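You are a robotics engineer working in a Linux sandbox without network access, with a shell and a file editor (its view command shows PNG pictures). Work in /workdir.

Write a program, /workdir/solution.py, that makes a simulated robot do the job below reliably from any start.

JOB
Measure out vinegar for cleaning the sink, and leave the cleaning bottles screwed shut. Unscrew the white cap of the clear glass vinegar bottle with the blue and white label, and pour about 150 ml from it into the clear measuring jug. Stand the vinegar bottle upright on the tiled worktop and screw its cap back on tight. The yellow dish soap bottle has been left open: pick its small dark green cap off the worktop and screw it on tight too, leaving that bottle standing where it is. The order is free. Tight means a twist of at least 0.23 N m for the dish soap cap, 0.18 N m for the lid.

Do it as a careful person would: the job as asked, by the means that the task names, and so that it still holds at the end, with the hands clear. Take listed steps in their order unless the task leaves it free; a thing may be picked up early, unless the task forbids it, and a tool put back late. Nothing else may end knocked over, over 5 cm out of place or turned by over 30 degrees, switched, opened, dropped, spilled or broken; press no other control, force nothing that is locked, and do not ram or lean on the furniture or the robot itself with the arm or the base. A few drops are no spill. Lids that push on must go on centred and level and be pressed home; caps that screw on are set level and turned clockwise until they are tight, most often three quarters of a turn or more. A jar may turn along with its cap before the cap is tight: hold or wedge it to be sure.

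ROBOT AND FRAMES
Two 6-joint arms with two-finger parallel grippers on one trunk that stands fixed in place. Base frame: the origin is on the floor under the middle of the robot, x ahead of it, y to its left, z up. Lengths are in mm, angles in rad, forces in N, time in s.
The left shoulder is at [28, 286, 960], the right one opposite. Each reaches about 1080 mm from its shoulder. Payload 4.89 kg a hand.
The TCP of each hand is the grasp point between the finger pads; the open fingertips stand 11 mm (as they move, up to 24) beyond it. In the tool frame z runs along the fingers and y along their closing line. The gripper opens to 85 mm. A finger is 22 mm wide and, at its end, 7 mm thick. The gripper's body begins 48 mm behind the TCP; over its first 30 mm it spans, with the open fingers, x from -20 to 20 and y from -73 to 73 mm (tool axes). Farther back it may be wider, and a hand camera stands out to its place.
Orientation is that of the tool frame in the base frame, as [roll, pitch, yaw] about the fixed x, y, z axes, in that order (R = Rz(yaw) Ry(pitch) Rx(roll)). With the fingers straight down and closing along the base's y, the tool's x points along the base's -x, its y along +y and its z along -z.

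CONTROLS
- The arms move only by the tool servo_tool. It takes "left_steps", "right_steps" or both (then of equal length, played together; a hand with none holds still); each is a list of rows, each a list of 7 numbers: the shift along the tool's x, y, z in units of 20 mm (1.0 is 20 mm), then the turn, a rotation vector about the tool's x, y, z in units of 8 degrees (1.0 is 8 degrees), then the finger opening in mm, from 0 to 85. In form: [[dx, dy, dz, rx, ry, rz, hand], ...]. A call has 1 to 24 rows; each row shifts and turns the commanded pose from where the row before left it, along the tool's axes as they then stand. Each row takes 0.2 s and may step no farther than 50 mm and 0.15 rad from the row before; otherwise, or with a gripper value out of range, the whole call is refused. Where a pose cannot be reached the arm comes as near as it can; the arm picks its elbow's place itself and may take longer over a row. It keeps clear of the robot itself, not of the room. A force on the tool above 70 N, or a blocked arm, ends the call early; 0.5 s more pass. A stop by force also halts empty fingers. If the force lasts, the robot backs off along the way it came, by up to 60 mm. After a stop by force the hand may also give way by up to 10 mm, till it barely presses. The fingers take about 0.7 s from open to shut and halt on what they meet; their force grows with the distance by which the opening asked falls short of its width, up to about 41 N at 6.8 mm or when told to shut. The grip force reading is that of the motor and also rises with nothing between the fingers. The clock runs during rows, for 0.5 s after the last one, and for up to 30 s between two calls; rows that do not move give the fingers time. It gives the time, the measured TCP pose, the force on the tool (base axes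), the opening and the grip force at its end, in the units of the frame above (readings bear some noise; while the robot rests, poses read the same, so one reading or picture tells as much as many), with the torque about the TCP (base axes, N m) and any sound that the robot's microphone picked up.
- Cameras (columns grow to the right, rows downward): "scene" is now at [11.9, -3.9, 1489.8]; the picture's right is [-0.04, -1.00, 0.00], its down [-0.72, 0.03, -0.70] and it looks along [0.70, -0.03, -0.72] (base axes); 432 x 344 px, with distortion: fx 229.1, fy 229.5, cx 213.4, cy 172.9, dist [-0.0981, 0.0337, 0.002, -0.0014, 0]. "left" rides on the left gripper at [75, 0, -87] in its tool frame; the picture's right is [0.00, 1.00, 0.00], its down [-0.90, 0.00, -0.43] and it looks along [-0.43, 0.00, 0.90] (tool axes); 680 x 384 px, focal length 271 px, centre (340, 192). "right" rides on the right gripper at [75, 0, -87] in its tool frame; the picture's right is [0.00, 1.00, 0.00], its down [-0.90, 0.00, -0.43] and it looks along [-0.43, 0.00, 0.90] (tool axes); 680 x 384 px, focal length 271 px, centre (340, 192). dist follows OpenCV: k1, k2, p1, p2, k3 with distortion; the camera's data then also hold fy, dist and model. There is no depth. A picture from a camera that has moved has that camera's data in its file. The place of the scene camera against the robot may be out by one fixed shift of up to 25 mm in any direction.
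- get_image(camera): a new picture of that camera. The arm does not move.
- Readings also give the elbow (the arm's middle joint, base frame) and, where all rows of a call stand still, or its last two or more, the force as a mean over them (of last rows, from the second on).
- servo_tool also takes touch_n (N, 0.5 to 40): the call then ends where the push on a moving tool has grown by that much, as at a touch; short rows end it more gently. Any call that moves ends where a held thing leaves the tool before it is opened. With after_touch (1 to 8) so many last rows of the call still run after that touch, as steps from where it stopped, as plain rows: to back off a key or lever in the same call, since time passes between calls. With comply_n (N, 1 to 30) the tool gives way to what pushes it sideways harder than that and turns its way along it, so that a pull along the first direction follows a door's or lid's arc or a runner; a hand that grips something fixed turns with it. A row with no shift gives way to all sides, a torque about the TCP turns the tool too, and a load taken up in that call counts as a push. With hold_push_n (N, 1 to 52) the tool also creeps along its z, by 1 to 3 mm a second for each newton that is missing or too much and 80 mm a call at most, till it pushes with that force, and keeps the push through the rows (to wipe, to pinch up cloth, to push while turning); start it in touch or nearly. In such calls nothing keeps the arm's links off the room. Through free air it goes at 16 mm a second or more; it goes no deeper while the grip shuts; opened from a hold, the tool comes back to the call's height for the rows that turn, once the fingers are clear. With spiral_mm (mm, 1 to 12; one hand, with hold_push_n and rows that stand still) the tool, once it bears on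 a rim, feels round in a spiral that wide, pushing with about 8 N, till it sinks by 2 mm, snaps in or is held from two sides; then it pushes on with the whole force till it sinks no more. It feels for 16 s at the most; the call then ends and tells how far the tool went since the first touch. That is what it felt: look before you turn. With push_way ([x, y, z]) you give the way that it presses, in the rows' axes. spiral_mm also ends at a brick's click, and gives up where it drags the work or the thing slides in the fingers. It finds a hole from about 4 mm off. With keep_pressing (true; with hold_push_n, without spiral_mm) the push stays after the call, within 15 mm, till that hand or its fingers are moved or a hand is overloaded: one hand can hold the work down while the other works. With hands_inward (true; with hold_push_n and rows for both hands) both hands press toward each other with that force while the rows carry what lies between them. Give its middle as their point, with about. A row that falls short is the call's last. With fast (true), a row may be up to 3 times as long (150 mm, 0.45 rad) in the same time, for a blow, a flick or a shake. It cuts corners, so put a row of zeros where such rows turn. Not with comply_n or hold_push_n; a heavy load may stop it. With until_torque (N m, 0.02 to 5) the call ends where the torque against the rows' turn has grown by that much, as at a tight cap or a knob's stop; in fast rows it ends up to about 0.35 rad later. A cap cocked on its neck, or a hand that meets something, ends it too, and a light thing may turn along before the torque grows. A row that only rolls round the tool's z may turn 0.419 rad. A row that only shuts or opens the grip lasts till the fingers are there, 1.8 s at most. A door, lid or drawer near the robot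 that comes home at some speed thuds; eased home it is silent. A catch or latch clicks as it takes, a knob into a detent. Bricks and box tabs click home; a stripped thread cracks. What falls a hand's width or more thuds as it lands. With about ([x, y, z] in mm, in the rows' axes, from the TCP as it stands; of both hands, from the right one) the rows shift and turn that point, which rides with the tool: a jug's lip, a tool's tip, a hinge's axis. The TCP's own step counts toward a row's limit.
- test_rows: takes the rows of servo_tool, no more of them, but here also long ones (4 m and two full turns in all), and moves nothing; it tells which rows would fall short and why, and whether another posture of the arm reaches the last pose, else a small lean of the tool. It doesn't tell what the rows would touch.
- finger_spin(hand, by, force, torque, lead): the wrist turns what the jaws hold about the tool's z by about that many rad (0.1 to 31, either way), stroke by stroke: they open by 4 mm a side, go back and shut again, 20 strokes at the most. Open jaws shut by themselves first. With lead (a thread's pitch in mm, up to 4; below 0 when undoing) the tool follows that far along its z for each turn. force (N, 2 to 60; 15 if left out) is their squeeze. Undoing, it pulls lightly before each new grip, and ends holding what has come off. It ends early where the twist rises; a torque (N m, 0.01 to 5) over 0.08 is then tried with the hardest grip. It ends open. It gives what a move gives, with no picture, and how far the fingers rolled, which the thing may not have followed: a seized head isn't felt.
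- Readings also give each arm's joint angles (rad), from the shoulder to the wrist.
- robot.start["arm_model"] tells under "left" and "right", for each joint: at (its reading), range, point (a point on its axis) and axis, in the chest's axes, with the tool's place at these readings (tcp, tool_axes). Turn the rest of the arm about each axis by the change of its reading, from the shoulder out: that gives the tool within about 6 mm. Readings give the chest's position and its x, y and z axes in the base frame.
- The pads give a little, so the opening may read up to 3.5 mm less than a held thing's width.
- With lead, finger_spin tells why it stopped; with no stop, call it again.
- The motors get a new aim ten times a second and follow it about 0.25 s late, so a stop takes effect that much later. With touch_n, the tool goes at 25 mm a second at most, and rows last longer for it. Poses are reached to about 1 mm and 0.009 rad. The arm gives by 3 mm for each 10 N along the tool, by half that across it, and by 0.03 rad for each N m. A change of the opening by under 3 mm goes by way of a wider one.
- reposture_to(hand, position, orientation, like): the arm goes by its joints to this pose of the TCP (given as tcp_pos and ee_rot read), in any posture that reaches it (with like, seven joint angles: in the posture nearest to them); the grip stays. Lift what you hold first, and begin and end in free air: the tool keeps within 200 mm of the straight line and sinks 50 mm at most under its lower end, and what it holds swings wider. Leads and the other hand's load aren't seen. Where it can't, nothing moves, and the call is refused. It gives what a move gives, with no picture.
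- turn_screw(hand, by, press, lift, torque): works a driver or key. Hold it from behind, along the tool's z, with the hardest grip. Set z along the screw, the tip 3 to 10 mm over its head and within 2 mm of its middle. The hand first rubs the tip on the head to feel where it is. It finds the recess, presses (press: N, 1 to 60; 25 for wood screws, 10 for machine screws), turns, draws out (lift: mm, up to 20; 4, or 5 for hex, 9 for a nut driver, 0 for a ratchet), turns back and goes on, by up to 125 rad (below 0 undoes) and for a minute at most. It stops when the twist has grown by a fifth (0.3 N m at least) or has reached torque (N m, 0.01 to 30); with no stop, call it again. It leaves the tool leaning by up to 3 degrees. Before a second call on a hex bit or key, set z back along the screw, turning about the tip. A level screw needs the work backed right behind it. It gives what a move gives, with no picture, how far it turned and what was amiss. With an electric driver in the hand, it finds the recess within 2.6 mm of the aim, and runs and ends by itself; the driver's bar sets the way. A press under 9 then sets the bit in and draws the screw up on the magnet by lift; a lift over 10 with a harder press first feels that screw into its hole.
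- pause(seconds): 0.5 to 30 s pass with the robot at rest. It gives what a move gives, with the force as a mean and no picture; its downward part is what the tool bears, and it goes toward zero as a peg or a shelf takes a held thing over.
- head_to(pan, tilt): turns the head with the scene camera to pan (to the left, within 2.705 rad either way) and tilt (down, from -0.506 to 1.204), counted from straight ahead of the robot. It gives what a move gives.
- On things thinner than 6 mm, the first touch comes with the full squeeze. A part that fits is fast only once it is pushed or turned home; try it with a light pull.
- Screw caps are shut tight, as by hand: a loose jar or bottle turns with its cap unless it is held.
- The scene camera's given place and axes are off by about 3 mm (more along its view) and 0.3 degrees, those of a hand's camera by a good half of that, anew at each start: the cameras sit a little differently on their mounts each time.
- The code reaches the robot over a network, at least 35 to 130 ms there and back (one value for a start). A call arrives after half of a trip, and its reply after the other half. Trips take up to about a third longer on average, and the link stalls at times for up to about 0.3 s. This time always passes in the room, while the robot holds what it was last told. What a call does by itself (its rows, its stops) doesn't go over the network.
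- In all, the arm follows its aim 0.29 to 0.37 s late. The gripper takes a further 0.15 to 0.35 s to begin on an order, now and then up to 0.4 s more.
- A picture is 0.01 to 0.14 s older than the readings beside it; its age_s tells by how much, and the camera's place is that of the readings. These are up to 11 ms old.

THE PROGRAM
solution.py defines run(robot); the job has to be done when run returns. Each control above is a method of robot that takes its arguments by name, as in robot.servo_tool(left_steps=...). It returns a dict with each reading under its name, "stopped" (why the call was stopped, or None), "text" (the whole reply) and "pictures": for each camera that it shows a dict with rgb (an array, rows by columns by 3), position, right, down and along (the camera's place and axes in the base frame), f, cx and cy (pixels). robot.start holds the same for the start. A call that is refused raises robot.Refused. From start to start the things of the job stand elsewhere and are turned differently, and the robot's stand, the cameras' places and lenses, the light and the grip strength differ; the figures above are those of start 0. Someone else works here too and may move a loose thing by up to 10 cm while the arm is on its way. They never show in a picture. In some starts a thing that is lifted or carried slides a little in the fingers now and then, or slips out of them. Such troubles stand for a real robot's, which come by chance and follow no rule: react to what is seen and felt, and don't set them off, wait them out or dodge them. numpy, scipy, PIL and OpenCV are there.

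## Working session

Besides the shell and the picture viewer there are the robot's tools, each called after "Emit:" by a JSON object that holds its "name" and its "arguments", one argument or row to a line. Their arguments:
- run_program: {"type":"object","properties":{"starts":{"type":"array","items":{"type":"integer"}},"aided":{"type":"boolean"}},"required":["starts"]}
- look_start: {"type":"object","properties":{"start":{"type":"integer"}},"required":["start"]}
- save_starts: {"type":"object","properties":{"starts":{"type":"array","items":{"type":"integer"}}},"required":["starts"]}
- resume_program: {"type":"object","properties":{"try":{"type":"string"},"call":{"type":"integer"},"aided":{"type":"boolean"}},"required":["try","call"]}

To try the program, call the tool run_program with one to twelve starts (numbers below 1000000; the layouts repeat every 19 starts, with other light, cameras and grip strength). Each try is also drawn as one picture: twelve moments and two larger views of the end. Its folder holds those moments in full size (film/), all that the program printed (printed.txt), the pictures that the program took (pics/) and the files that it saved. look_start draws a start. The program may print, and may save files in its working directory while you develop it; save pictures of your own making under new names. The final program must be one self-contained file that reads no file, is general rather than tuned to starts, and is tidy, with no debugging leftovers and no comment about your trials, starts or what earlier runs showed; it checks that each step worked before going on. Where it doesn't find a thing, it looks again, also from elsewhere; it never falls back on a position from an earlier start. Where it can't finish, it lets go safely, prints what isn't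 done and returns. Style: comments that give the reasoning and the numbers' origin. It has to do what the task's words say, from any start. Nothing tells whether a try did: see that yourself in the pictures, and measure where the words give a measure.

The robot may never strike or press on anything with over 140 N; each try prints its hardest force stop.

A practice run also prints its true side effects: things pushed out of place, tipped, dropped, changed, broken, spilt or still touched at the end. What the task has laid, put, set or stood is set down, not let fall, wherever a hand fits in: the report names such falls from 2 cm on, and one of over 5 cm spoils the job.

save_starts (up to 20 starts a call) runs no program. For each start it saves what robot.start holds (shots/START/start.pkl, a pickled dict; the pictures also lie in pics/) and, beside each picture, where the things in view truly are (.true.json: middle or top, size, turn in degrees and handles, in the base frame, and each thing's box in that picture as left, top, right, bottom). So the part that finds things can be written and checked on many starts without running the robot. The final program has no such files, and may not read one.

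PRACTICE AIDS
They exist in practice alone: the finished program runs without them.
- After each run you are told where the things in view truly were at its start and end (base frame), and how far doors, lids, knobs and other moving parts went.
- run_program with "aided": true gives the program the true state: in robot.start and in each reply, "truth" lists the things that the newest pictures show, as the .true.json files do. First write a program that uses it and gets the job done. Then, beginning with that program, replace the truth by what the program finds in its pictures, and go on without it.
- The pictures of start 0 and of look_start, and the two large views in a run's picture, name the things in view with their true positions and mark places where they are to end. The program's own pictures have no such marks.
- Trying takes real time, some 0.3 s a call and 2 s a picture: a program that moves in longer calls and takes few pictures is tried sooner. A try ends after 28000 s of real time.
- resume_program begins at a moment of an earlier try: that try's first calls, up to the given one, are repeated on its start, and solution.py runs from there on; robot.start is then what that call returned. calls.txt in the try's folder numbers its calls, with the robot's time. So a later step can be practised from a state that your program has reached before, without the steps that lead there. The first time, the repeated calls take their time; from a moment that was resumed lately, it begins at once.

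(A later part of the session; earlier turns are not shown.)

```bash
cd /workdir; for d in runs/009*; do echo == $d; grep -v '^ *$' $d/printed.txt | grep -vE 'force on the tool changed|torque grew|^final|^turn sunk' | cut -c1-170; done
```

```text
== runs/009_start21
grasp vinegar bottle 55 0.2 0.2
making room
width 64.8 28.9
INHAND 20 grasp vinegar bottle [33.  -0.3 -6.6] tilt 0 w 64.8
   >> 30 68.5 finger_spin ['fingers rolled: -5.428', 'strokes: 3', 'stopped: it has come off its thread and is still held']
INHAND 32 off lid [ 0.1 -0.3 13.5] tilt 1 w 31.1
INHAND 35 watch lid [-0.4 -0.3 13.6] tilt 20 w 31.1
weight 6.49
INHAND 38 lifted vinegar bottle [33.1 -0.4 -6.1] tilt 0 w 64.8
pour 0.15000000000000013 1
making room
INHAND 44 pour0 vinegar bottle [33.6 -0.2 -6.8] tilt 0 w 64.8
INHAND 47 pour72 vinegar bottle [33.   0.1 -6.6] tilt 80 w 64.8
[(82, 0.23), (84, 0.21), (86, 0.22), (88, 0.64), (90.1, 1.48)]
INHAND 59 poured vinegar bottle [34.3 -0.3 -6.4] tilt 90 w 64.8
POURED 151.5151515151515
place [634.  34.] 0.5
making room
INHAND 66 placing vinegar bottle [33.7  0.1 -6.8] tilt 0 w 64.8
INHAND 73 placed vinegar bottle [33.  -0.3 -6.5] tilt 0 w 64.7
INHAND 78 over lid [ 0.2  0.2 12.8] tilt 0 w 31.1
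touch sunk [ 1.4  0.3 11.1] [0. 1.]
   >> 88 249.5 finger_spin ['fingers rolled: 0.14', 'strokes: 2', 'stopped: the twist at the wrist rose to the torque asked for']
INHAND 112 gripped dish soap cap [ 0.2 -0.1 18.3] tilt 0 w 26.2
INHAND 114 lifted dish soap cap [ 0.1 -0.2 18.1] tilt 0 w 26.2
grasp dish soap bottle 58 0.5 0.2
width 58.6 28.5
INHAND 125 grasp dish soap bottle [10.  -0.2 -3.6] tilt 0 w 58.6
INHAND 130 over dish soap cap [-0.2  0.4 18.7] tilt 0 w 26.2
touch sunk [-0.6 -0.6 10.2] [0. 0.]
   >> 138 346.0 finger_spin ['fingers rolled: 0.14', 'strokes: 2', 'stopped: the twist at the wrist rose to the torque asked for']
DONE
== runs/009_start26
grasp vinegar bottle 75 0.5 0.2
making room
width 65.0 34.6
INHAND 20 grasp vinegar bottle [35.6  0.4 -6.3] tilt 0 w 65.0
   >> 30 69.2 finger_spin ['fingers rolled: -5.428', 'strokes: 3', 'stopped: it has come off its thread and is still held']
INHAND 32 off lid [ 0.6 -0.2 11.8] tilt 0 w 31.2
INHAND 35 watch lid [ 0.5 -0.3 11.8] tilt 20 w 31.2
weight 6.43
INHAND 38 lifted vinegar bottle [35.3  0.2 -5.7] tilt 0 w 65.0
pour 0.15000000000000013 1
making room
INHAND 45 pour0 vinegar bottle [35.4  0.5 -6.5] tilt 0 w 65.0
INHAND 48 pour72 vinegar bottle [34.8 -0.1 -6.7] tilt 80 w 65.0
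[(82, -0.17), (84, 0.0), (86, 0.3), (88, 0.65), (90.1, 1.28), (90.6, 1.46)]
INHAND 63 poured vinegar bottle [35.3  0.3 -6.5] tilt 91 w 65.0
POURED 157.57575757575754
place [650.  45.] 0.5
making room
INHAND 70 placing vinegar bottle [35.5  0.1 -6.2] tilt 0 w 65.0
INHAND 77 placed vinegar bottle [34.3 -0.5 -4.8] tilt 0 w 64.5
INHAND 82 over lid [ 0.3 -0.1 12. ] tilt 0 w 31.2
touch sunk [ 1.4  1.2 11.4] [-1. -1.]
   >> 90 269.6 finger_spin ['fingers rolled: 0.14', 'strokes: 2', 'stopped: the twist at the wrist rose to the torque asked for']
INHAND 117 gripped dish soap cap [ 0.2  0.4 19. ] tilt 0 w 26.8
INHAND 119 lifted dish soap cap [ 0.1 -0.5 19.1] tilt 0 w 26.8
grasp dish soap bottle 63 0.6 0.05
width 59.2 34.6
INHAND 130 grasp dish soap bottle [9.  0.1 0.5] tilt 0 w 59.2
INHAND 135 over dish soap cap [ 0.1 -0.5 18.4] tilt 0 w 26.8
touch sunk [-0.5  0.1  9.6] [0. 0.]
   >> 142 366.9 finger_spin ['fingers rolled: 0.14', 'strokes: 2', 'stopped: the twist at the wrist rose to the torque asked for']
DONE
```

Emit:
{"name": "run_program", "arguments": {
  "starts": [42,43,44,46,47,48,49,51,52,56],
  "aided": true
}}

```text
start 42: the program ran to its end; ended at 380 s after 152 calls; force stops 0; side effects: none; picture: runs/010_start42/film.png
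truly, at the start (base frame, mm): vinegar bottle middle [600.0, -49.0, 1019.0], turned 29.0 degrees; measuring jug middle [575.0, -339.0, 975.0], turned 67.0 degrees; tiled worktop top [820.0, -30.0, 903.0], turned -90.0 degrees; dish soap bottle middle [719.0, 195.0, 996.0], turned 125.0 degrees; lid middle [600.0, -49.0, 1130.0], turned 29.0 degrees
truly, at the end (base frame, mm): vinegar bottle middle [600.0, -50.0, 1019.0], turned 29.0 degrees; measuring jug middle [575.0, -339.0, 975.0], turned 68.0 degrees; tiled worktop top [820.0, -30.0, 903.0], turned -90.0 degrees; dish soap bottle middle [720.0, 193.0, 996.0], turned 124.0 degrees; dish soap cap middle [720.0, 193.0, 1084.0], turned 161.0 degrees; kettle lid middle [846.0, 544.0, 1118.0], turned to -0.0 degrees (shut 0.0, open 82.0); lid middle [600.0, -50.0, 1131.0], turned 60.0 degrees; kettle switch middle [772.0, 462.0, 941.0], turned to 0.0 degrees (shut 0.0, open 14.0); kettle middle [855.0, 517.0, 1017.0], turned -70.0 degrees; kettle base middle [844.0, 547.0, 914.0], turned -70.0 degrees
truly, parts that move: kettle lid turns from 0 (shut) to 82 (open) degrees: -0 at the start, -0 to -0 on the way, -0 at the end; kettle switch turns from 0 (shut) to 14 (open) degrees: 0 at the start, 0 to 0 on the way, 0 at the end; food waste caddy lid turns from 0 (shut) to 108 (open) degrees: -0 at the start, -0 to -0 on the way, -0 at the end

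start 43: the program ran to its end; ended at 357 s after 152 calls; force stops 0; side effects: none; picture: runs/010_start43/film.png
truly, at the start (base frame, mm): vinegar bottle middle [563.0, 29.0, 1019.0], turned 133.0 degrees; measuring jug middle [500.0, -349.0, 975.0], turned -103.0 degrees; tiled worktop top [770.0, -80.0, 903.0], turned -90.0 degrees; dish soap bottle middle [672.0, 68.0, 996.0], turned 97.0 degrees; lid middle [563.0, 29.0, 1130.0], turned 133.0 degrees; dish soap cap middle [480.0, 150.0, 911.0], turned -90.0 degrees
truly, at the end (base frame, mm): vinegar bottle middle [567.0, 289.0, 1019.0], turned 133.0 degrees; measuring jug middle [500.0, -349.0, 975.0], turned -103.0 degrees; tiled worktop top [770.0, -80.0, 903.0], turned -90.0 degrees; dish soap bottle middle [673.0, 67.0, 996.0], turned 96.0 degrees; lid middle [567.0, 289.0, 1130.0], turned -160.0 degrees; kettle lid middle [796.0, 494.0, 1118.0], turned to -0.0 degrees (shut 0.0, open 82.0); kettle switch middle [722.0, 412.0, 941.0], turned to 0.0 degrees (shut 0.0, open 14.0); dish soap cap middle [673.0, 67.0, 1084.0], turned 155.0 degrees; kettle middle [805.0, 467.0, 1017.0], turned -70.0 degrees; kettle base middle [794.0, 497.0, 914.0], turned -70.0 degrees
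truly, parts that move: kettle switch turns from 0 (shut) to 14 (open) degrees: 0 at the start, 0 to 0 on the way, 0 at the end; kettle lid turns from 0 (shut) to 82 (open) degrees: -0 at the start, -0 to -0 on the way, -0 at the end; food waste caddy lid turns from 0 (shut) to 108 (open) degrees: -0 at the start, -0 to -0 on the way, -0 at the end

start 44: the program ran to its end; ended at 390 s after 159 calls; force stops 0; side effects: none; picture: runs/010_start44/film.png
truly, at the start (base frame, mm): vinegar bottle middle [514.0, -85.0, 1019.0], turned 104.0 degrees; measuring jug middle [486.0, -301.0, 975.0], turned -122.0 degrees; tiled worktop top [770.0, -30.0, 903.0], turned -90.0 degrees; dish soap bottle middle [656.0, 110.0, 996.0], turned -26.0 degrees; lid middle [514.0, -85.0, 1130.0], turned 104.0 degrees; dish soap cap middle [480.0, 200.0, 911.0], turned -90.0 degrees
truly, at the end (base frame, mm): vinegar bottle middle [565.0, -97.0, 1019.0], turned 93.0 degrees; measuring jug middle [486.0, -301.0, 975.0], turned -122.0 degrees; tiled worktop top [770.0, -30.0, 903.0], turned -90.0 degrees; dish soap bottle middle [655.0, 109.0, 996.0], turned -26.0 degrees; kettle lid middle [796.0, 544.0, 1118.0], turned to -0.0 degrees (shut 0.0, open 82.0); lid middle [565.0, -97.0, 1131.0], turned 156.0 degrees; kettle switch middle [722.0, 462.0, 941.0], turned to 0.0 degrees (shut 0.0, open 14.0); dish soap cap middle [655.0, 109.0, 1084.0], turned 153.0 degrees; kettle middle [805.0, 517.0, 1017.0], turned -70.0 degrees; kettle base middle [794.0, 547.0, 914.0], turned -70.0 degrees
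truly, parts that move: kettle lid turns from 0 (shut) to 82 (open) degrees: -0 at the start, -0 to -0 on the way, -0 at the end; kettle switch turns from 0 (shut) to 14 (open) degrees: 0 at the start, 0 to 0 on the way, 0 at the end; food waste caddy lid turns from 0 (shut) to 108 (open) degrees: -0 at the start, -0 to -0 on the way, -0 at the end

start 46: the program ran to its end; ended at 385 s after 156 calls; force stops 0; side effects: none; picture: runs/010_start46/film.png
truly, at the start (base frame, mm): vinegar bottle middle [505.0, 131.0, 1019.0], turned -51.0 degrees; measuring jug middle [458.0, -203.0, 975.0], turned -106.0 degrees; tiled worktop top [770.0, 20.0, 903.0], turned -90.0 degrees; dish soap bottle middle [631.0, 166.0, 996.0], turned -147.0 degrees; lid middle [505.0, 131.0, 1130.0], turned -51.0 degrees
truly, at the end (base frame, mm): vinegar bottle middle [497.0, 395.0, 1019.0], turned -51.0 degrees; measuring jug middle [458.0, -203.0, 975.0], turned -106.0 degrees; tiled worktop top [770.0, 20.0, 903.0], turned -90.0 degrees; dish soap bottle middle [631.0, 166.0, 996.0], turned -148.0 degrees; lid middle [497.0, 395.0, 1130.0], turned 22.0 degrees; kettle lid middle [796.0, 594.0, 1118.0], turned to -0.0 degrees (shut 0.0, open 82.0); kettle switch middle [722.0, 512.0, 941.0], turned to 0.0 degrees (shut 0.0, open 14.0); dish soap cap middle [631.0, 166.0, 1084.0], turned 151.0 degrees; kettle middle [805.0, 567.0, 1017.0], turned -70.0 degrees; kettle base middle [794.0, 597.0, 914.0], turned -70.0 degrees
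truly, parts that move: kettle lid turns from 0 (shut) to 82 (open) degrees: -0 at the start, -0 to -0 on the way, -0 at the end; kettle switch turns from 0 (shut) to 14 (open) degrees: 0 at the start, 0 to 0 on the way, 0 at the end; food waste caddy lid turns from 0 (shut) to 108 (open) degrees: -0 at the start, -0 to -0 on the way, -0 at the end

start 47: the program ran to its end; ended at 359 s after 152 calls; force stops 0; side effects: none; picture: runs/010_start47/film.png
truly, at the start (base frame, mm): vinegar bottle middle [554.0, 16.0, 1019.0], turned 41.0 degrees; measuring jug middle [523.0, -326.0, 975.0], turned -2.0 degrees; tiled worktop top [770.0, 20.0, 903.0], turned -90.0 degrees; dish soap bottle middle [589.0, 337.0, 996.0], turned -105.0 degrees; lid middle [554.0, 16.0, 1130.0], turned 41.0 degrees
truly, at the end (base frame, mm): vinegar bottle middle [556.0, 14.0, 1019.0], turned 41.0 degrees; measuring jug middle [523.0, -326.0, 975.0], turned -2.0 degrees; tiled worktop top [770.0, 20.0, 903.0], turned -90.0 degrees; dish soap bottle middle [589.0, 337.0, 996.0], turned -103.0 degrees; dish soap cap middle [589.0, 337.0, 1084.0], turned 168.0 degrees; kettle lid middle [796.0, 594.0, 1118.0], turned to -0.0 degrees (shut 0.0, open 82.0); kettle switch middle [722.0, 512.0, 941.0], turned to 0.0 degrees (shut 0.0, open 14.0); lid middle [556.0, 14.0, 1130.0], turned 81.0 degrees; kettle middle [805.0, 567.0, 1017.0], turned -70.0 degrees; kettle base middle [794.0, 597.0, 914.0], turned -70.0 degrees
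truly, parts that move: kettle lid turns from 0 (shut) to 82 (open) degrees: -0 at the start, -0 to -0 on the way, -0 at the end; kettle switch turns from 0 (shut) to 14 (open) degrees: 0 at the start, 0 to 0 on the way, 0 at the end

start 48: the program ran to its end; ended at 399 s after 159 calls; force stops 0; side effects: none; picture: runs/010_start48/film.png
truly, at the start (base frame, mm): vinegar bottle middle [590.0, 83.0, 1019.0], turned 8.0 degrees; measuring jug middle [547.0, -364.0, 975.0], turned 78.0 degrees; tiled worktop top [820.0, -30.0, 903.0], turned -90.0 degrees; dish soap bottle middle [725.0, 143.0, 996.0], turned -78.0 degrees; lid middle [590.0, 83.0, 1130.0], turned 8.0 degrees; dish soap cap middle [530.0, 200.0, 911.0], turned -90.0 degrees
truly, at the end (base frame, mm): vinegar bottle middle [545.0, 46.0, 1019.0], turned 12.0 degrees; measuring jug middle [547.0, -364.0, 975.0], turned 78.0 degrees; tiled worktop top [820.0, -30.0, 903.0], turned -90.0 degrees; dish soap bottle middle [726.0, 143.0, 996.0], turned -79.0 degrees; kettle lid middle [846.0, 544.0, 1118.0], turned to -0.0 degrees (shut 0.0, open 82.0); kettle switch middle [772.0, 462.0, 941.0], turned to 0.0 degrees (shut 0.0, open 14.0); dish soap cap middle [726.0, 143.0, 1084.0], turned 156.0 degrees; lid middle [545.0, 46.0, 1131.0], turned 41.0 degrees; kettle middle [855.0, 517.0, 1017.0], turned -70.0 degrees; kettle base middle [844.0, 547.0, 914.0], turned -70.0 degrees
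truly, parts that move: kettle lid turns from 0 (shut) to 82 (open) degrees: -0 at the start, -0 to -0 on the way, -0 at the end; kettle switch turns from 0 (shut) to 14 (open) degrees: 0 at the start, 0 to 0 on the way, 0 at the end; food waste caddy lid turns from 0 (shut) to 108 (open) degrees: -0 at the start, -0 to -0 on the way, -0 at the end

start 49: the program ran to its end; ended at 380 s after 150 calls; force stops 0; side effects: none; picture: runs/010_start49/film.png
truly, at the start (base frame, mm): vinegar bottle middle [595.0, 166.0, 1019.0], turned 131.0 degrees; measuring jug middle [566.0, -224.0, 975.0], turned 60.0 degrees; tiled worktop top [870.0, 20.0, 903.0], turned -90.0 degrees; dish soap bottle middle [728.0, 330.0, 996.0], turned -33.0 degrees; lid middle [595.0, 166.0, 1130.0], turned 131.0 degrees
truly, at the end (base frame, mm): vinegar bottle middle [597.0, 396.0, 1019.0], turned 156.0 degrees; measuring jug middle [566.0, -224.0, 975.0], turned 60.0 degrees; tiled worktop top [870.0, 20.0, 903.0], turned -90.0 degrees; dish soap bottle middle [729.0, 330.0, 996.0], turned -34.0 degrees; lid middle [597.0, 396.0, 1131.0], turned -156.0 degrees; dish soap cap middle [729.0, 330.0, 1084.0], turned 172.0 degrees; kettle lid middle [896.0, 594.0, 1118.0], turned to -0.0 degrees (shut 0.0, open 82.0); kettle switch middle [822.0, 512.0, 941.0], turned to 0.0 degrees (shut 0.0, open 14.0); kettle middle [905.0, 567.0, 1017.0], turned -70.0 degrees; kettle base middle [894.0, 597.0, 914.0], turned -70.0 degrees
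truly, parts that move: kettle lid turns from 0 (shut) to 82 (open) degrees: -0 at the start, -0 to -0 on the way, -0 at the end; kettle switch turns from 0 (shut) to 14 (open) degrees: 0 at the start, 0 to 0 on the way, 0 at the end

start 51: the program ran to its end; ended at 393 s after 150 calls; force stops 0; side effects: none; picture: runs/010_start51/film.png
truly, at the start (base frame, mm): vinegar bottle middle [655.0, -17.0, 1019.0], turned -113.0 degrees; measuring jug middle [545.0, -449.0, 975.0], turned -178.0 degrees; tiled worktop top [820.0, -30.0, 903.0], turned -90.0 degrees; dish soap bottle middle [763.0, 228.0, 996.0], turned 169.0 degrees; lid middle [655.0, -17.0, 1130.0], turned -113.0 degrees; dish soap cap middle [530.0, 200.0, 911.0], turned -90.0 degrees
truly, at the end (base frame, mm): vinegar bottle middle [657.0, -19.0, 1019.0], turned -114.0 degrees; measuring jug middle [545.0, -449.0, 975.0], turned -177.0 degrees; tiled worktop top [820.0, -30.0, 903.0], turned -90.0 degrees; dish soap bottle middle [763.0, 227.0, 996.0], turned 168.0 degrees; dish soap cap middle [763.0, 227.0, 1084.0], turned 163.0 degrees; kettle lid middle [846.0, 544.0, 1118.0], turned to -0.0 degrees (shut 0.0, open 82.0); kettle switch middle [772.0, 462.0, 941.0], turned to 0.0 degrees (shut 0.0, open 14.0); lid middle [657.0, -19.0, 1130.0], turned -73.0 degrees; kettle middle [855.0, 517.0, 1017.0], turned -70.0 degrees; kettle base middle [844.0, 547.0, 914.0], turned -70.0 degrees
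truly, parts that move: food waste caddy lid turns from 0 (shut) to 108 (open) degrees: -0 at the start, -0 to -0 on the way, -0 at the end; kettle lid turns from 0 (shut) to 82 (open) degrees: -0 at the start, -0 to -0 on the way, -0 at the end; kettle switch turns from 0 (shut) to 14 (open) degrees: 0 at the start, 0 to 0 on the way, 0 at the end; top drawer slides from 0 (shut) to 640 (open) mm: 0 at the start, 0 to 0 on the way, 0 at the end

start 52: the program ran to its end; ended at 385 s after 157 calls; force stops 0; side effects: none; picture: runs/010_start52/film.png
truly, at the start (base frame, mm): vinegar bottle middle [524.0, -10.0, 1019.0], turned -97.0 degrees; measuring jug middle [547.0, -460.0, 975.0], turned -165.0 degrees; tiled worktop top [770.0, -30.0, 903.0], turned -90.0 degrees; dish soap bottle middle [690.0, 146.0, 996.0], turned -46.0 degrees; lid middle [524.0, -10.0, 1130.0], turned -97.0 degrees; dish soap cap middle [480.0, 200.0, 911.0], turned -90.0 degrees
truly, at the end (base frame, mm): vinegar bottle middle [496.0, -24.0, 1019.0], turned -106.0 degrees; measuring jug middle [547.0, -460.0, 975.0], turned -165.0 degrees; tiled worktop top [770.0, -30.0, 903.0], turned -90.0 degrees; dish soap bottle middle [691.0, 145.0, 996.0], turned -47.0 degrees; lid middle [496.0, -24.0, 1130.0], turned -71.0 degrees; kettle lid middle [796.0, 544.0, 1118.0], turned to -0.0 degrees (shut 0.0, open 82.0); kettle switch middle [722.0, 462.0, 941.0], turned to 0.0 degrees (shut 0.0, open 14.0); dish soap cap middle [691.0, 145.0, 1084.0], turned 156.0 degrees; kettle middle [805.0, 517.0, 1017.0], turned -70.0 degrees; kettle base middle [794.0, 547.0, 914.0], turned -70.0 degrees
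truly, parts that move: kettle lid turns from 0 (shut) to 82 (open) degrees: -0 at the start, -0 to -0 on the way, -0 at the end; kettle switch turns from 0 (shut) to 14 (open) degrees: 0 at the start, 0 to 0 on the way, 0 at the end; top drawer slides from 0 (shut) to 640 (open) mm: 0 at the start, 0 to 0 on the way, 0 at the end; food waste caddy lid turns from 0 (shut) to 108 (open) degrees: -0 at the start, -0 to -0 on the way, -0 at the end

start 56: the program ran to its end; ended at 405 s after 157 calls; force stops 0; side effects: none; picture: runs/010_start56/film.png
truly, at the start (base frame, mm): vinegar bottle middle [633.0, 171.0, 1019.0], turned -3.0 degrees; measuring jug middle [540.0, -132.0, 975.0], turned 25.0 degrees; tiled worktop top [820.0, 20.0, 903.0], turned -90.0 degrees; dish soap bottle middle [755.0, 200.0, 996.0], turned 148.0 degrees; lid middle [633.0, 171.0, 1130.0], turned -3.0 degrees; dish soap cap middle [530.0, 250.0, 911.0], turned -90.0 degrees
truly, at the end (base frame, mm): vinegar bottle middle [580.0, 393.0, 1019.0], turned 21.0 degrees; measuring jug middle [540.0, -132.0, 975.0], turned 25.0 degrees; tiled worktop top [820.0, 20.0, 903.0], turned -90.0 degrees; dish soap bottle middle [755.0, 199.0, 996.0], turned 147.0 degrees; lid middle [580.0, 393.0, 1131.0], turned 54.0 degrees; kettle lid middle [846.0, 594.0, 1118.0], turned to -0.0 degrees (shut 0.0, open 82.0); kettle switch middle [772.0, 512.0, 941.0], turned to 0.0 degrees (shut 0.0, open 14.0); dish soap cap middle [755.0, 199.0, 1084.0], turned 158.0 degrees; kettle middle [855.0, 567.0, 1017.0], turned -70.0 degrees; kettle base middle [844.0, 597.0, 914.0], turned -70.0 degrees
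truly, parts that move: kettle lid turns from 0 (shut) to 82 (open) degrees: -0 at the start, -0 to -0 on the way, -0 at the end; kettle switch turns from 0 (shut) to 14 (open) degrees: 0 at the start, 0 to 0 on the way, 0 at the end; food waste caddy lid turns from 0 (shut) to 108 (open) degrees: -0 at the start, -0 to -0 on the way, -0 at the end
```

```bash
cd /workdir; for d in runs/010*; do echo == $d; grep -v '^ *$' $d/printed.txt | grep -E 'MOVED|LOST|POURED|Trouble|Error|DONE|>>|spiral|weight' | grep -vE 'force on the tool changed|torque grew|come off its|rose to the torque|raise' | cut -c1-200; done
```

```text
== runs/010_start42
weight 6.43
POURED 160.60606060606057
DONE
== runs/010_start43
weight 6.45
POURED 145.4545454545455
DONE
== runs/010_start44
weight 6.39
POURED 158.58585858585852
   >> 91 254.1 servo_tool ['the left tool went since the first touch: [-0.5, -2.4, -11.3]', 'stopped in row 3 (left hand): it sank and bears again, or is held from two sides; the commanded pose is now
spiral sunk [-0.1  2.8 11.9] [ 0. -1.] 0
DONE
== runs/010_start46
weight 6.52
POURED 156.56565656565652
   >> 84 232.4 servo_tool ['the left tool went since the first touch: [3.1, 1.1, -11.2]', 'stopped in row 3 (left hand): it sank and bears again, or is held from two sides; the commanded pose is now t
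spiral sunk [-3.2 -0.7 11.4] [1. 0.] 0
   >> 137 342.2 servo_tool ['the left tool went since the first touch: [0.4, -2.2, -9.4]', 'stopped in row 3 (left hand): it sank and bears again, or is held from two sides; the commanded pose is now 
spiral sunk [-0.6  1.5  9.6] [1. 0.] 0
DONE
== runs/010_start47
weight 6.49
POURED 155.55555555555554
   >> 134 317.3 servo_tool ['the left tool went since the first touch: [0.1, 1.9, -9.6]', 'stopped in row 3 (left hand): it sank and bears again, or is held from two sides; the commanded pose is now t
spiral sunk [ 0.1 -1.7 10.1] [0. 0.] 0
DONE
== runs/010_start48
weight 6.45
POURED 160.60606060606057
DONE
== runs/010_start49
weight 6.42
POURED 156.56565656565652
   >> 84 238.8 servo_tool ['the left tool went since the first touch: [2.4, -1.4, -11.0]', 'stopped in row 3 (left hand): it sank and bears again, or is held from two sides; the commanded pose is now 
spiral sunk [-1.6  1.2 11.1] [0. 0.] 0
   >> 132 336.7 servo_tool ['the left tool went since the first touch: [-2.0, 0.5, -9.7]', 'stopped in row 3 (left hand): it sank and bears again, or is held from two sides; the commanded pose is now 
spiral sunk [ 1.5 -0.2 10. ] [0. 0.] 0
DONE
== runs/010_start51
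weight 6.49
POURED 142.42424242424244
DONE
== runs/010_start52
weight 6.44
POURED 156.56565656565664
   >> 86 244.0 servo_tool ['the left tool went since the first touch: [-1.8, 0.9, -11.1]', 'stopped in row 3 (left hand): it sank and bears again, or is held from two sides; the commanded pose is now 
spiral sunk [ 1.5 -1.2 11.4] [0. 0.] 0
DONE
== runs/010_start56
weight 6.43
POURED 142.42424242424244
   >> 87 256.8 servo_tool ['the left tool went since the first touch: [-1.1, -5.3, 0.4]']
spiral sunk [ 1.1  5.9 10.5] [ 0. -3.] 1
   >> 138 361.4 servo_tool ['the left tool went since the first touch: [-0.9, -3.3, -9.7]', 'stopped in row 3 (left hand): it sank and bears again, or is held from two sides; the commanded pose is now
spiral sunk [0.9 3.3 9.6] [0. 0.] 0
DONE
```

```bash
cd /workdir; echo ------; cat dev/p1.py
```

```text
------
import math
from dataclasses import dataclass

import cv2
import numpy as np
from scipy.spatial.transform import Rotation

UP = np.array([0.0, 0.0, 1.0])
TOP = 903.0                      # height of the worktop; the things' heights count from it
CAP_HAND, BOTTLE_HAND = "left", "right"


class Trouble(Exception):
    """A step did not work out."""


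# ---------------------------------------------------------------------------- geometry

def rot(vector):
    return Rotation.from_rotvec(vector).as_matrix()


def rotvec(matrix):
    return Rotation.from_matrix(matrix).as_rotvec()


def heading(angle):
    return np.array([math.cos(angle), math.sin(angle), 0.0])


def above(place, height):
    """The point so high over a place on the worktop."""
    return np.array([place[0], place[1], TOP + height])


def apart(a, b):
    return math.hypot(a[0] - b[0], a[1] - b[1])


def side_axes(azimuth, dip):
    """Tool axes with the fingers along an azimuth, dipped below level, and the camera on top."""
    z = heading(azimuth) * math.cos(dip) - UP * math.sin(dip)
    x = heading(azimuth) * math.sin(dip) + UP * math.cos(dip)
    return np.column_stack([x, np.cross(z, x), z])


def down_axes(yaw, lean=0.0):
    """Tool axes with the fingers down, the camera facing along yaw, leaning that way by lean."""
    return rot(UP * yaw) @ rot([0.0, -lean, 0.0]) @ np.diag([-1.0, 1.0, -1.0])


def between(a, b, step, turn):
    """Poses (point, axes) from a, left out, to b, at most step mm and turn rad apart."""
    shift, swing = b[0] - a[0], rotvec(a[1].T @ b[1])
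    n = max(1, math.ceil(np.linalg.norm(shift) / step), math.ceil(np.linalg.norm(swing) / turn))
    return [(a[0] + shift * i / n, a[1] @ rot(swing * i / n)) for i in range(1, n + 1)]


def shifted(pose, shift):
    return pose[0] + shift, pose[1]


# ---------------------------------------------------------------------------- the arms

# Link lengths as robot.start["arm_model"] gives them.
UPPER_ARM, FOREARM, WRIST_ASIDE, WRIST_LINK, WRIST_TO_TCP = 425.0, 392.0, 134.0, 100.0, 242.0
CAMERA_IN_TOOL = np.array([75.0, 0.0, -87.0])
ARM_BASE = {"left": np.array([60.0, 420.0, 960.0]), "right": np.array([60.0, -420.0, 960.0])}


def solve_arm(hand, pose):
    """Joint angles and (elbow, wrist, inward axis) for a pose, or None if it is out of reach.

    The elbow is always up. The bottle hand works with its wrist flipped, so that the forearm
    lies above a level gripper and not below it, where the worktop is.
    """
    point, axes = pose
    side = 1.0 if hand == "right" else -1.0
    flip = -1.0 if hand == BOTTLE_HAND else 1.0
    along = axes[:, 2]
    centre = point - WRIST_TO_TCP * along - ARM_BASE[hand]
    radius = math.hypot(centre[0], centre[1])
    if radius < WRIST_ASIDE + 40.0:
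        return None
    swing = math.atan2(centre[1], centre[0]) - side * math.asin(WRIST_ASIDE / radius)
    out, inward = heading(swing), side * heading(swing + math.pi / 2)
    nod = math.atan2(-flip * along @ out, -flip * along[2])
    link = out * math.cos(nod) - UP * math.sin(nod)
    wrist = centre - WRIST_LINK * link
    far, high = wrist @ out, wrist[2]
    cos_elbow = (far ** 2 + high ** 2 - UPPER_ARM ** 2 - FOREARM ** 2) / (2 * UPPER_ARM * FOREARM)
    if not math.cos(2.75) < cos_elbow < math.cos(0.2):
        return None
    bend = math.acos(cos_elbow)
    lift = math.atan2(far, high) - math.atan2(FOREARM * math.sin(bend), UPPER_ARM + FOREARM * cos_elbow)
    pitch = (lift + bend - nod + 1.3) % (2 * math.pi) - 1.3
    yaw = math.acos(min(1.0, max(-1.0, along @ inward)))
    roll = side * math.atan2(link @ axes[:, 1], -link @ axes[:, 0])
    # The joints' ranges less a margin; the wrist's yaw also keeps off its singular zero and
    # keeps the camera off the forearm.
    if not (-1.5 < lift < 1.8 and -1.08 < pitch < 4.6 and 0.3 < yaw < 2.55 and abs(roll) < 2.98):
        return None
    elbow = UPPER_ARM * (out * math.sin(lift) + UP * math.cos(lift))
    joints = [side * swing, lift, 0.0, bend, pitch, flip * yaw, roll]
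    return joints, (ARM_BASE[hand] + elbow, ARM_BASE[hand] + wrist, inward)


def chain(a, b, radius, n):
    """n balls (x, y, z, radius) from a to b."""
    balls = np.full((n, 4), float(radius))
    balls[:, :3] = a + np.arange(n)[:, None] / max(1, n - 1) * (b - a)
    return balls


def gripper_balls(opening):
    """Balls round the gripper and its camera, in the tool's frame."""
    finger, knuckle = opening / 2 + 4.0, 35.0 + opening / 5
    return np.vstack([
        chain(np.array([0, 0, -262.0]), np.array([0, 0, -105.0]), 44, 6),
        chain(np.array([0, -knuckle, -62]), np.array([0, knuckle, -62]), 24, 5),
        [[0, s * (finger + aside), z, 12] for s in (-1, 1) for aside, z in ((0, 6), (2, -12), (9, -32))],
        [[80, 0, -103, 33]]])


def placed(balls, pose):
    return np.column_stack([pose[0] + balls[:, :3] @ pose[1].T, balls[:, 3]])


def arm_balls(hand, pose, opening):
    """Balls round a whole arm, or None where the pose is out of reach. Radii are from pictures."""
    solved = solve_arm(hand, pose)
    if solved is None:
        return None
    elbow, wrist, inward = solved[1]
    centre = pose[0] - WRIST_TO_TCP * pose[1][:, 2]
    return np.vstack([
        chain(ARM_BASE[hand] + 138 * inward, elbow + 138 * inward, 60, 8),
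        chain(elbow + 155 * inward, elbow, 66, 4),
        chain(elbow + 7 * inward, wrist - 127 * inward, 48, 12),
        chain(wrist - 145 * inward, wrist, 46, 5),
        chain(wrist + 0.2 * (wrist - centre), centre, 46, 4),
        placed(gripper_balls(opening), pose)])


def rolled_down(point, roll):
    """The cap hand's pose, fingers down at a point, with its last joint at roll."""
    reach = point - ARM_BASE[CAP_HAND]
    radius = max(WRIST_ASIDE, math.hypot(reach[0], reach[1]))
    return point, down_axes(math.atan2(reach[1], reach[0]) + math.asin(WRIST_ASIDE / radius) + roll)


def gap_to_posts(balls, posts):
    """The least distance from balls to upright cylinders (x, y, radius, z of the top)."""
    if len(posts) == 0:
        return math.inf
    posts = np.asarray(posts, float)
    aside = np.linalg.norm(balls[:, None, :2] - posts[:, :2], axis=2) - posts[:, 2]
    over = balls[:, 2:3] - posts[:, 3]
    outside = np.hypot(np.maximum(aside, 0), np.maximum(over, 0))
    return (outside + np.minimum(np.maximum(aside, over), 0) - balls[:, 3:]).min()


def gap_between(a, b):
    return (np.linalg.norm(a[:, None, :3] - b[:, :3], axis=2) - a[:, 3:] - b[:, 3]).min()


def hidden(eye, points, balls):
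    """Which of the points lie behind a ball, seen from eye."""
    rays, centres = points - eye, balls[:, :3] - eye
    far = np.linalg.norm(rays, axis=1)[:, None]
    along = rays @ centres.T / far
    aside = (centres ** 2).sum(axis=1) - along ** 2
    return ((aside < balls[:, 3] ** 2) & (along > 0) & (along < far)).any(axis=1)
```

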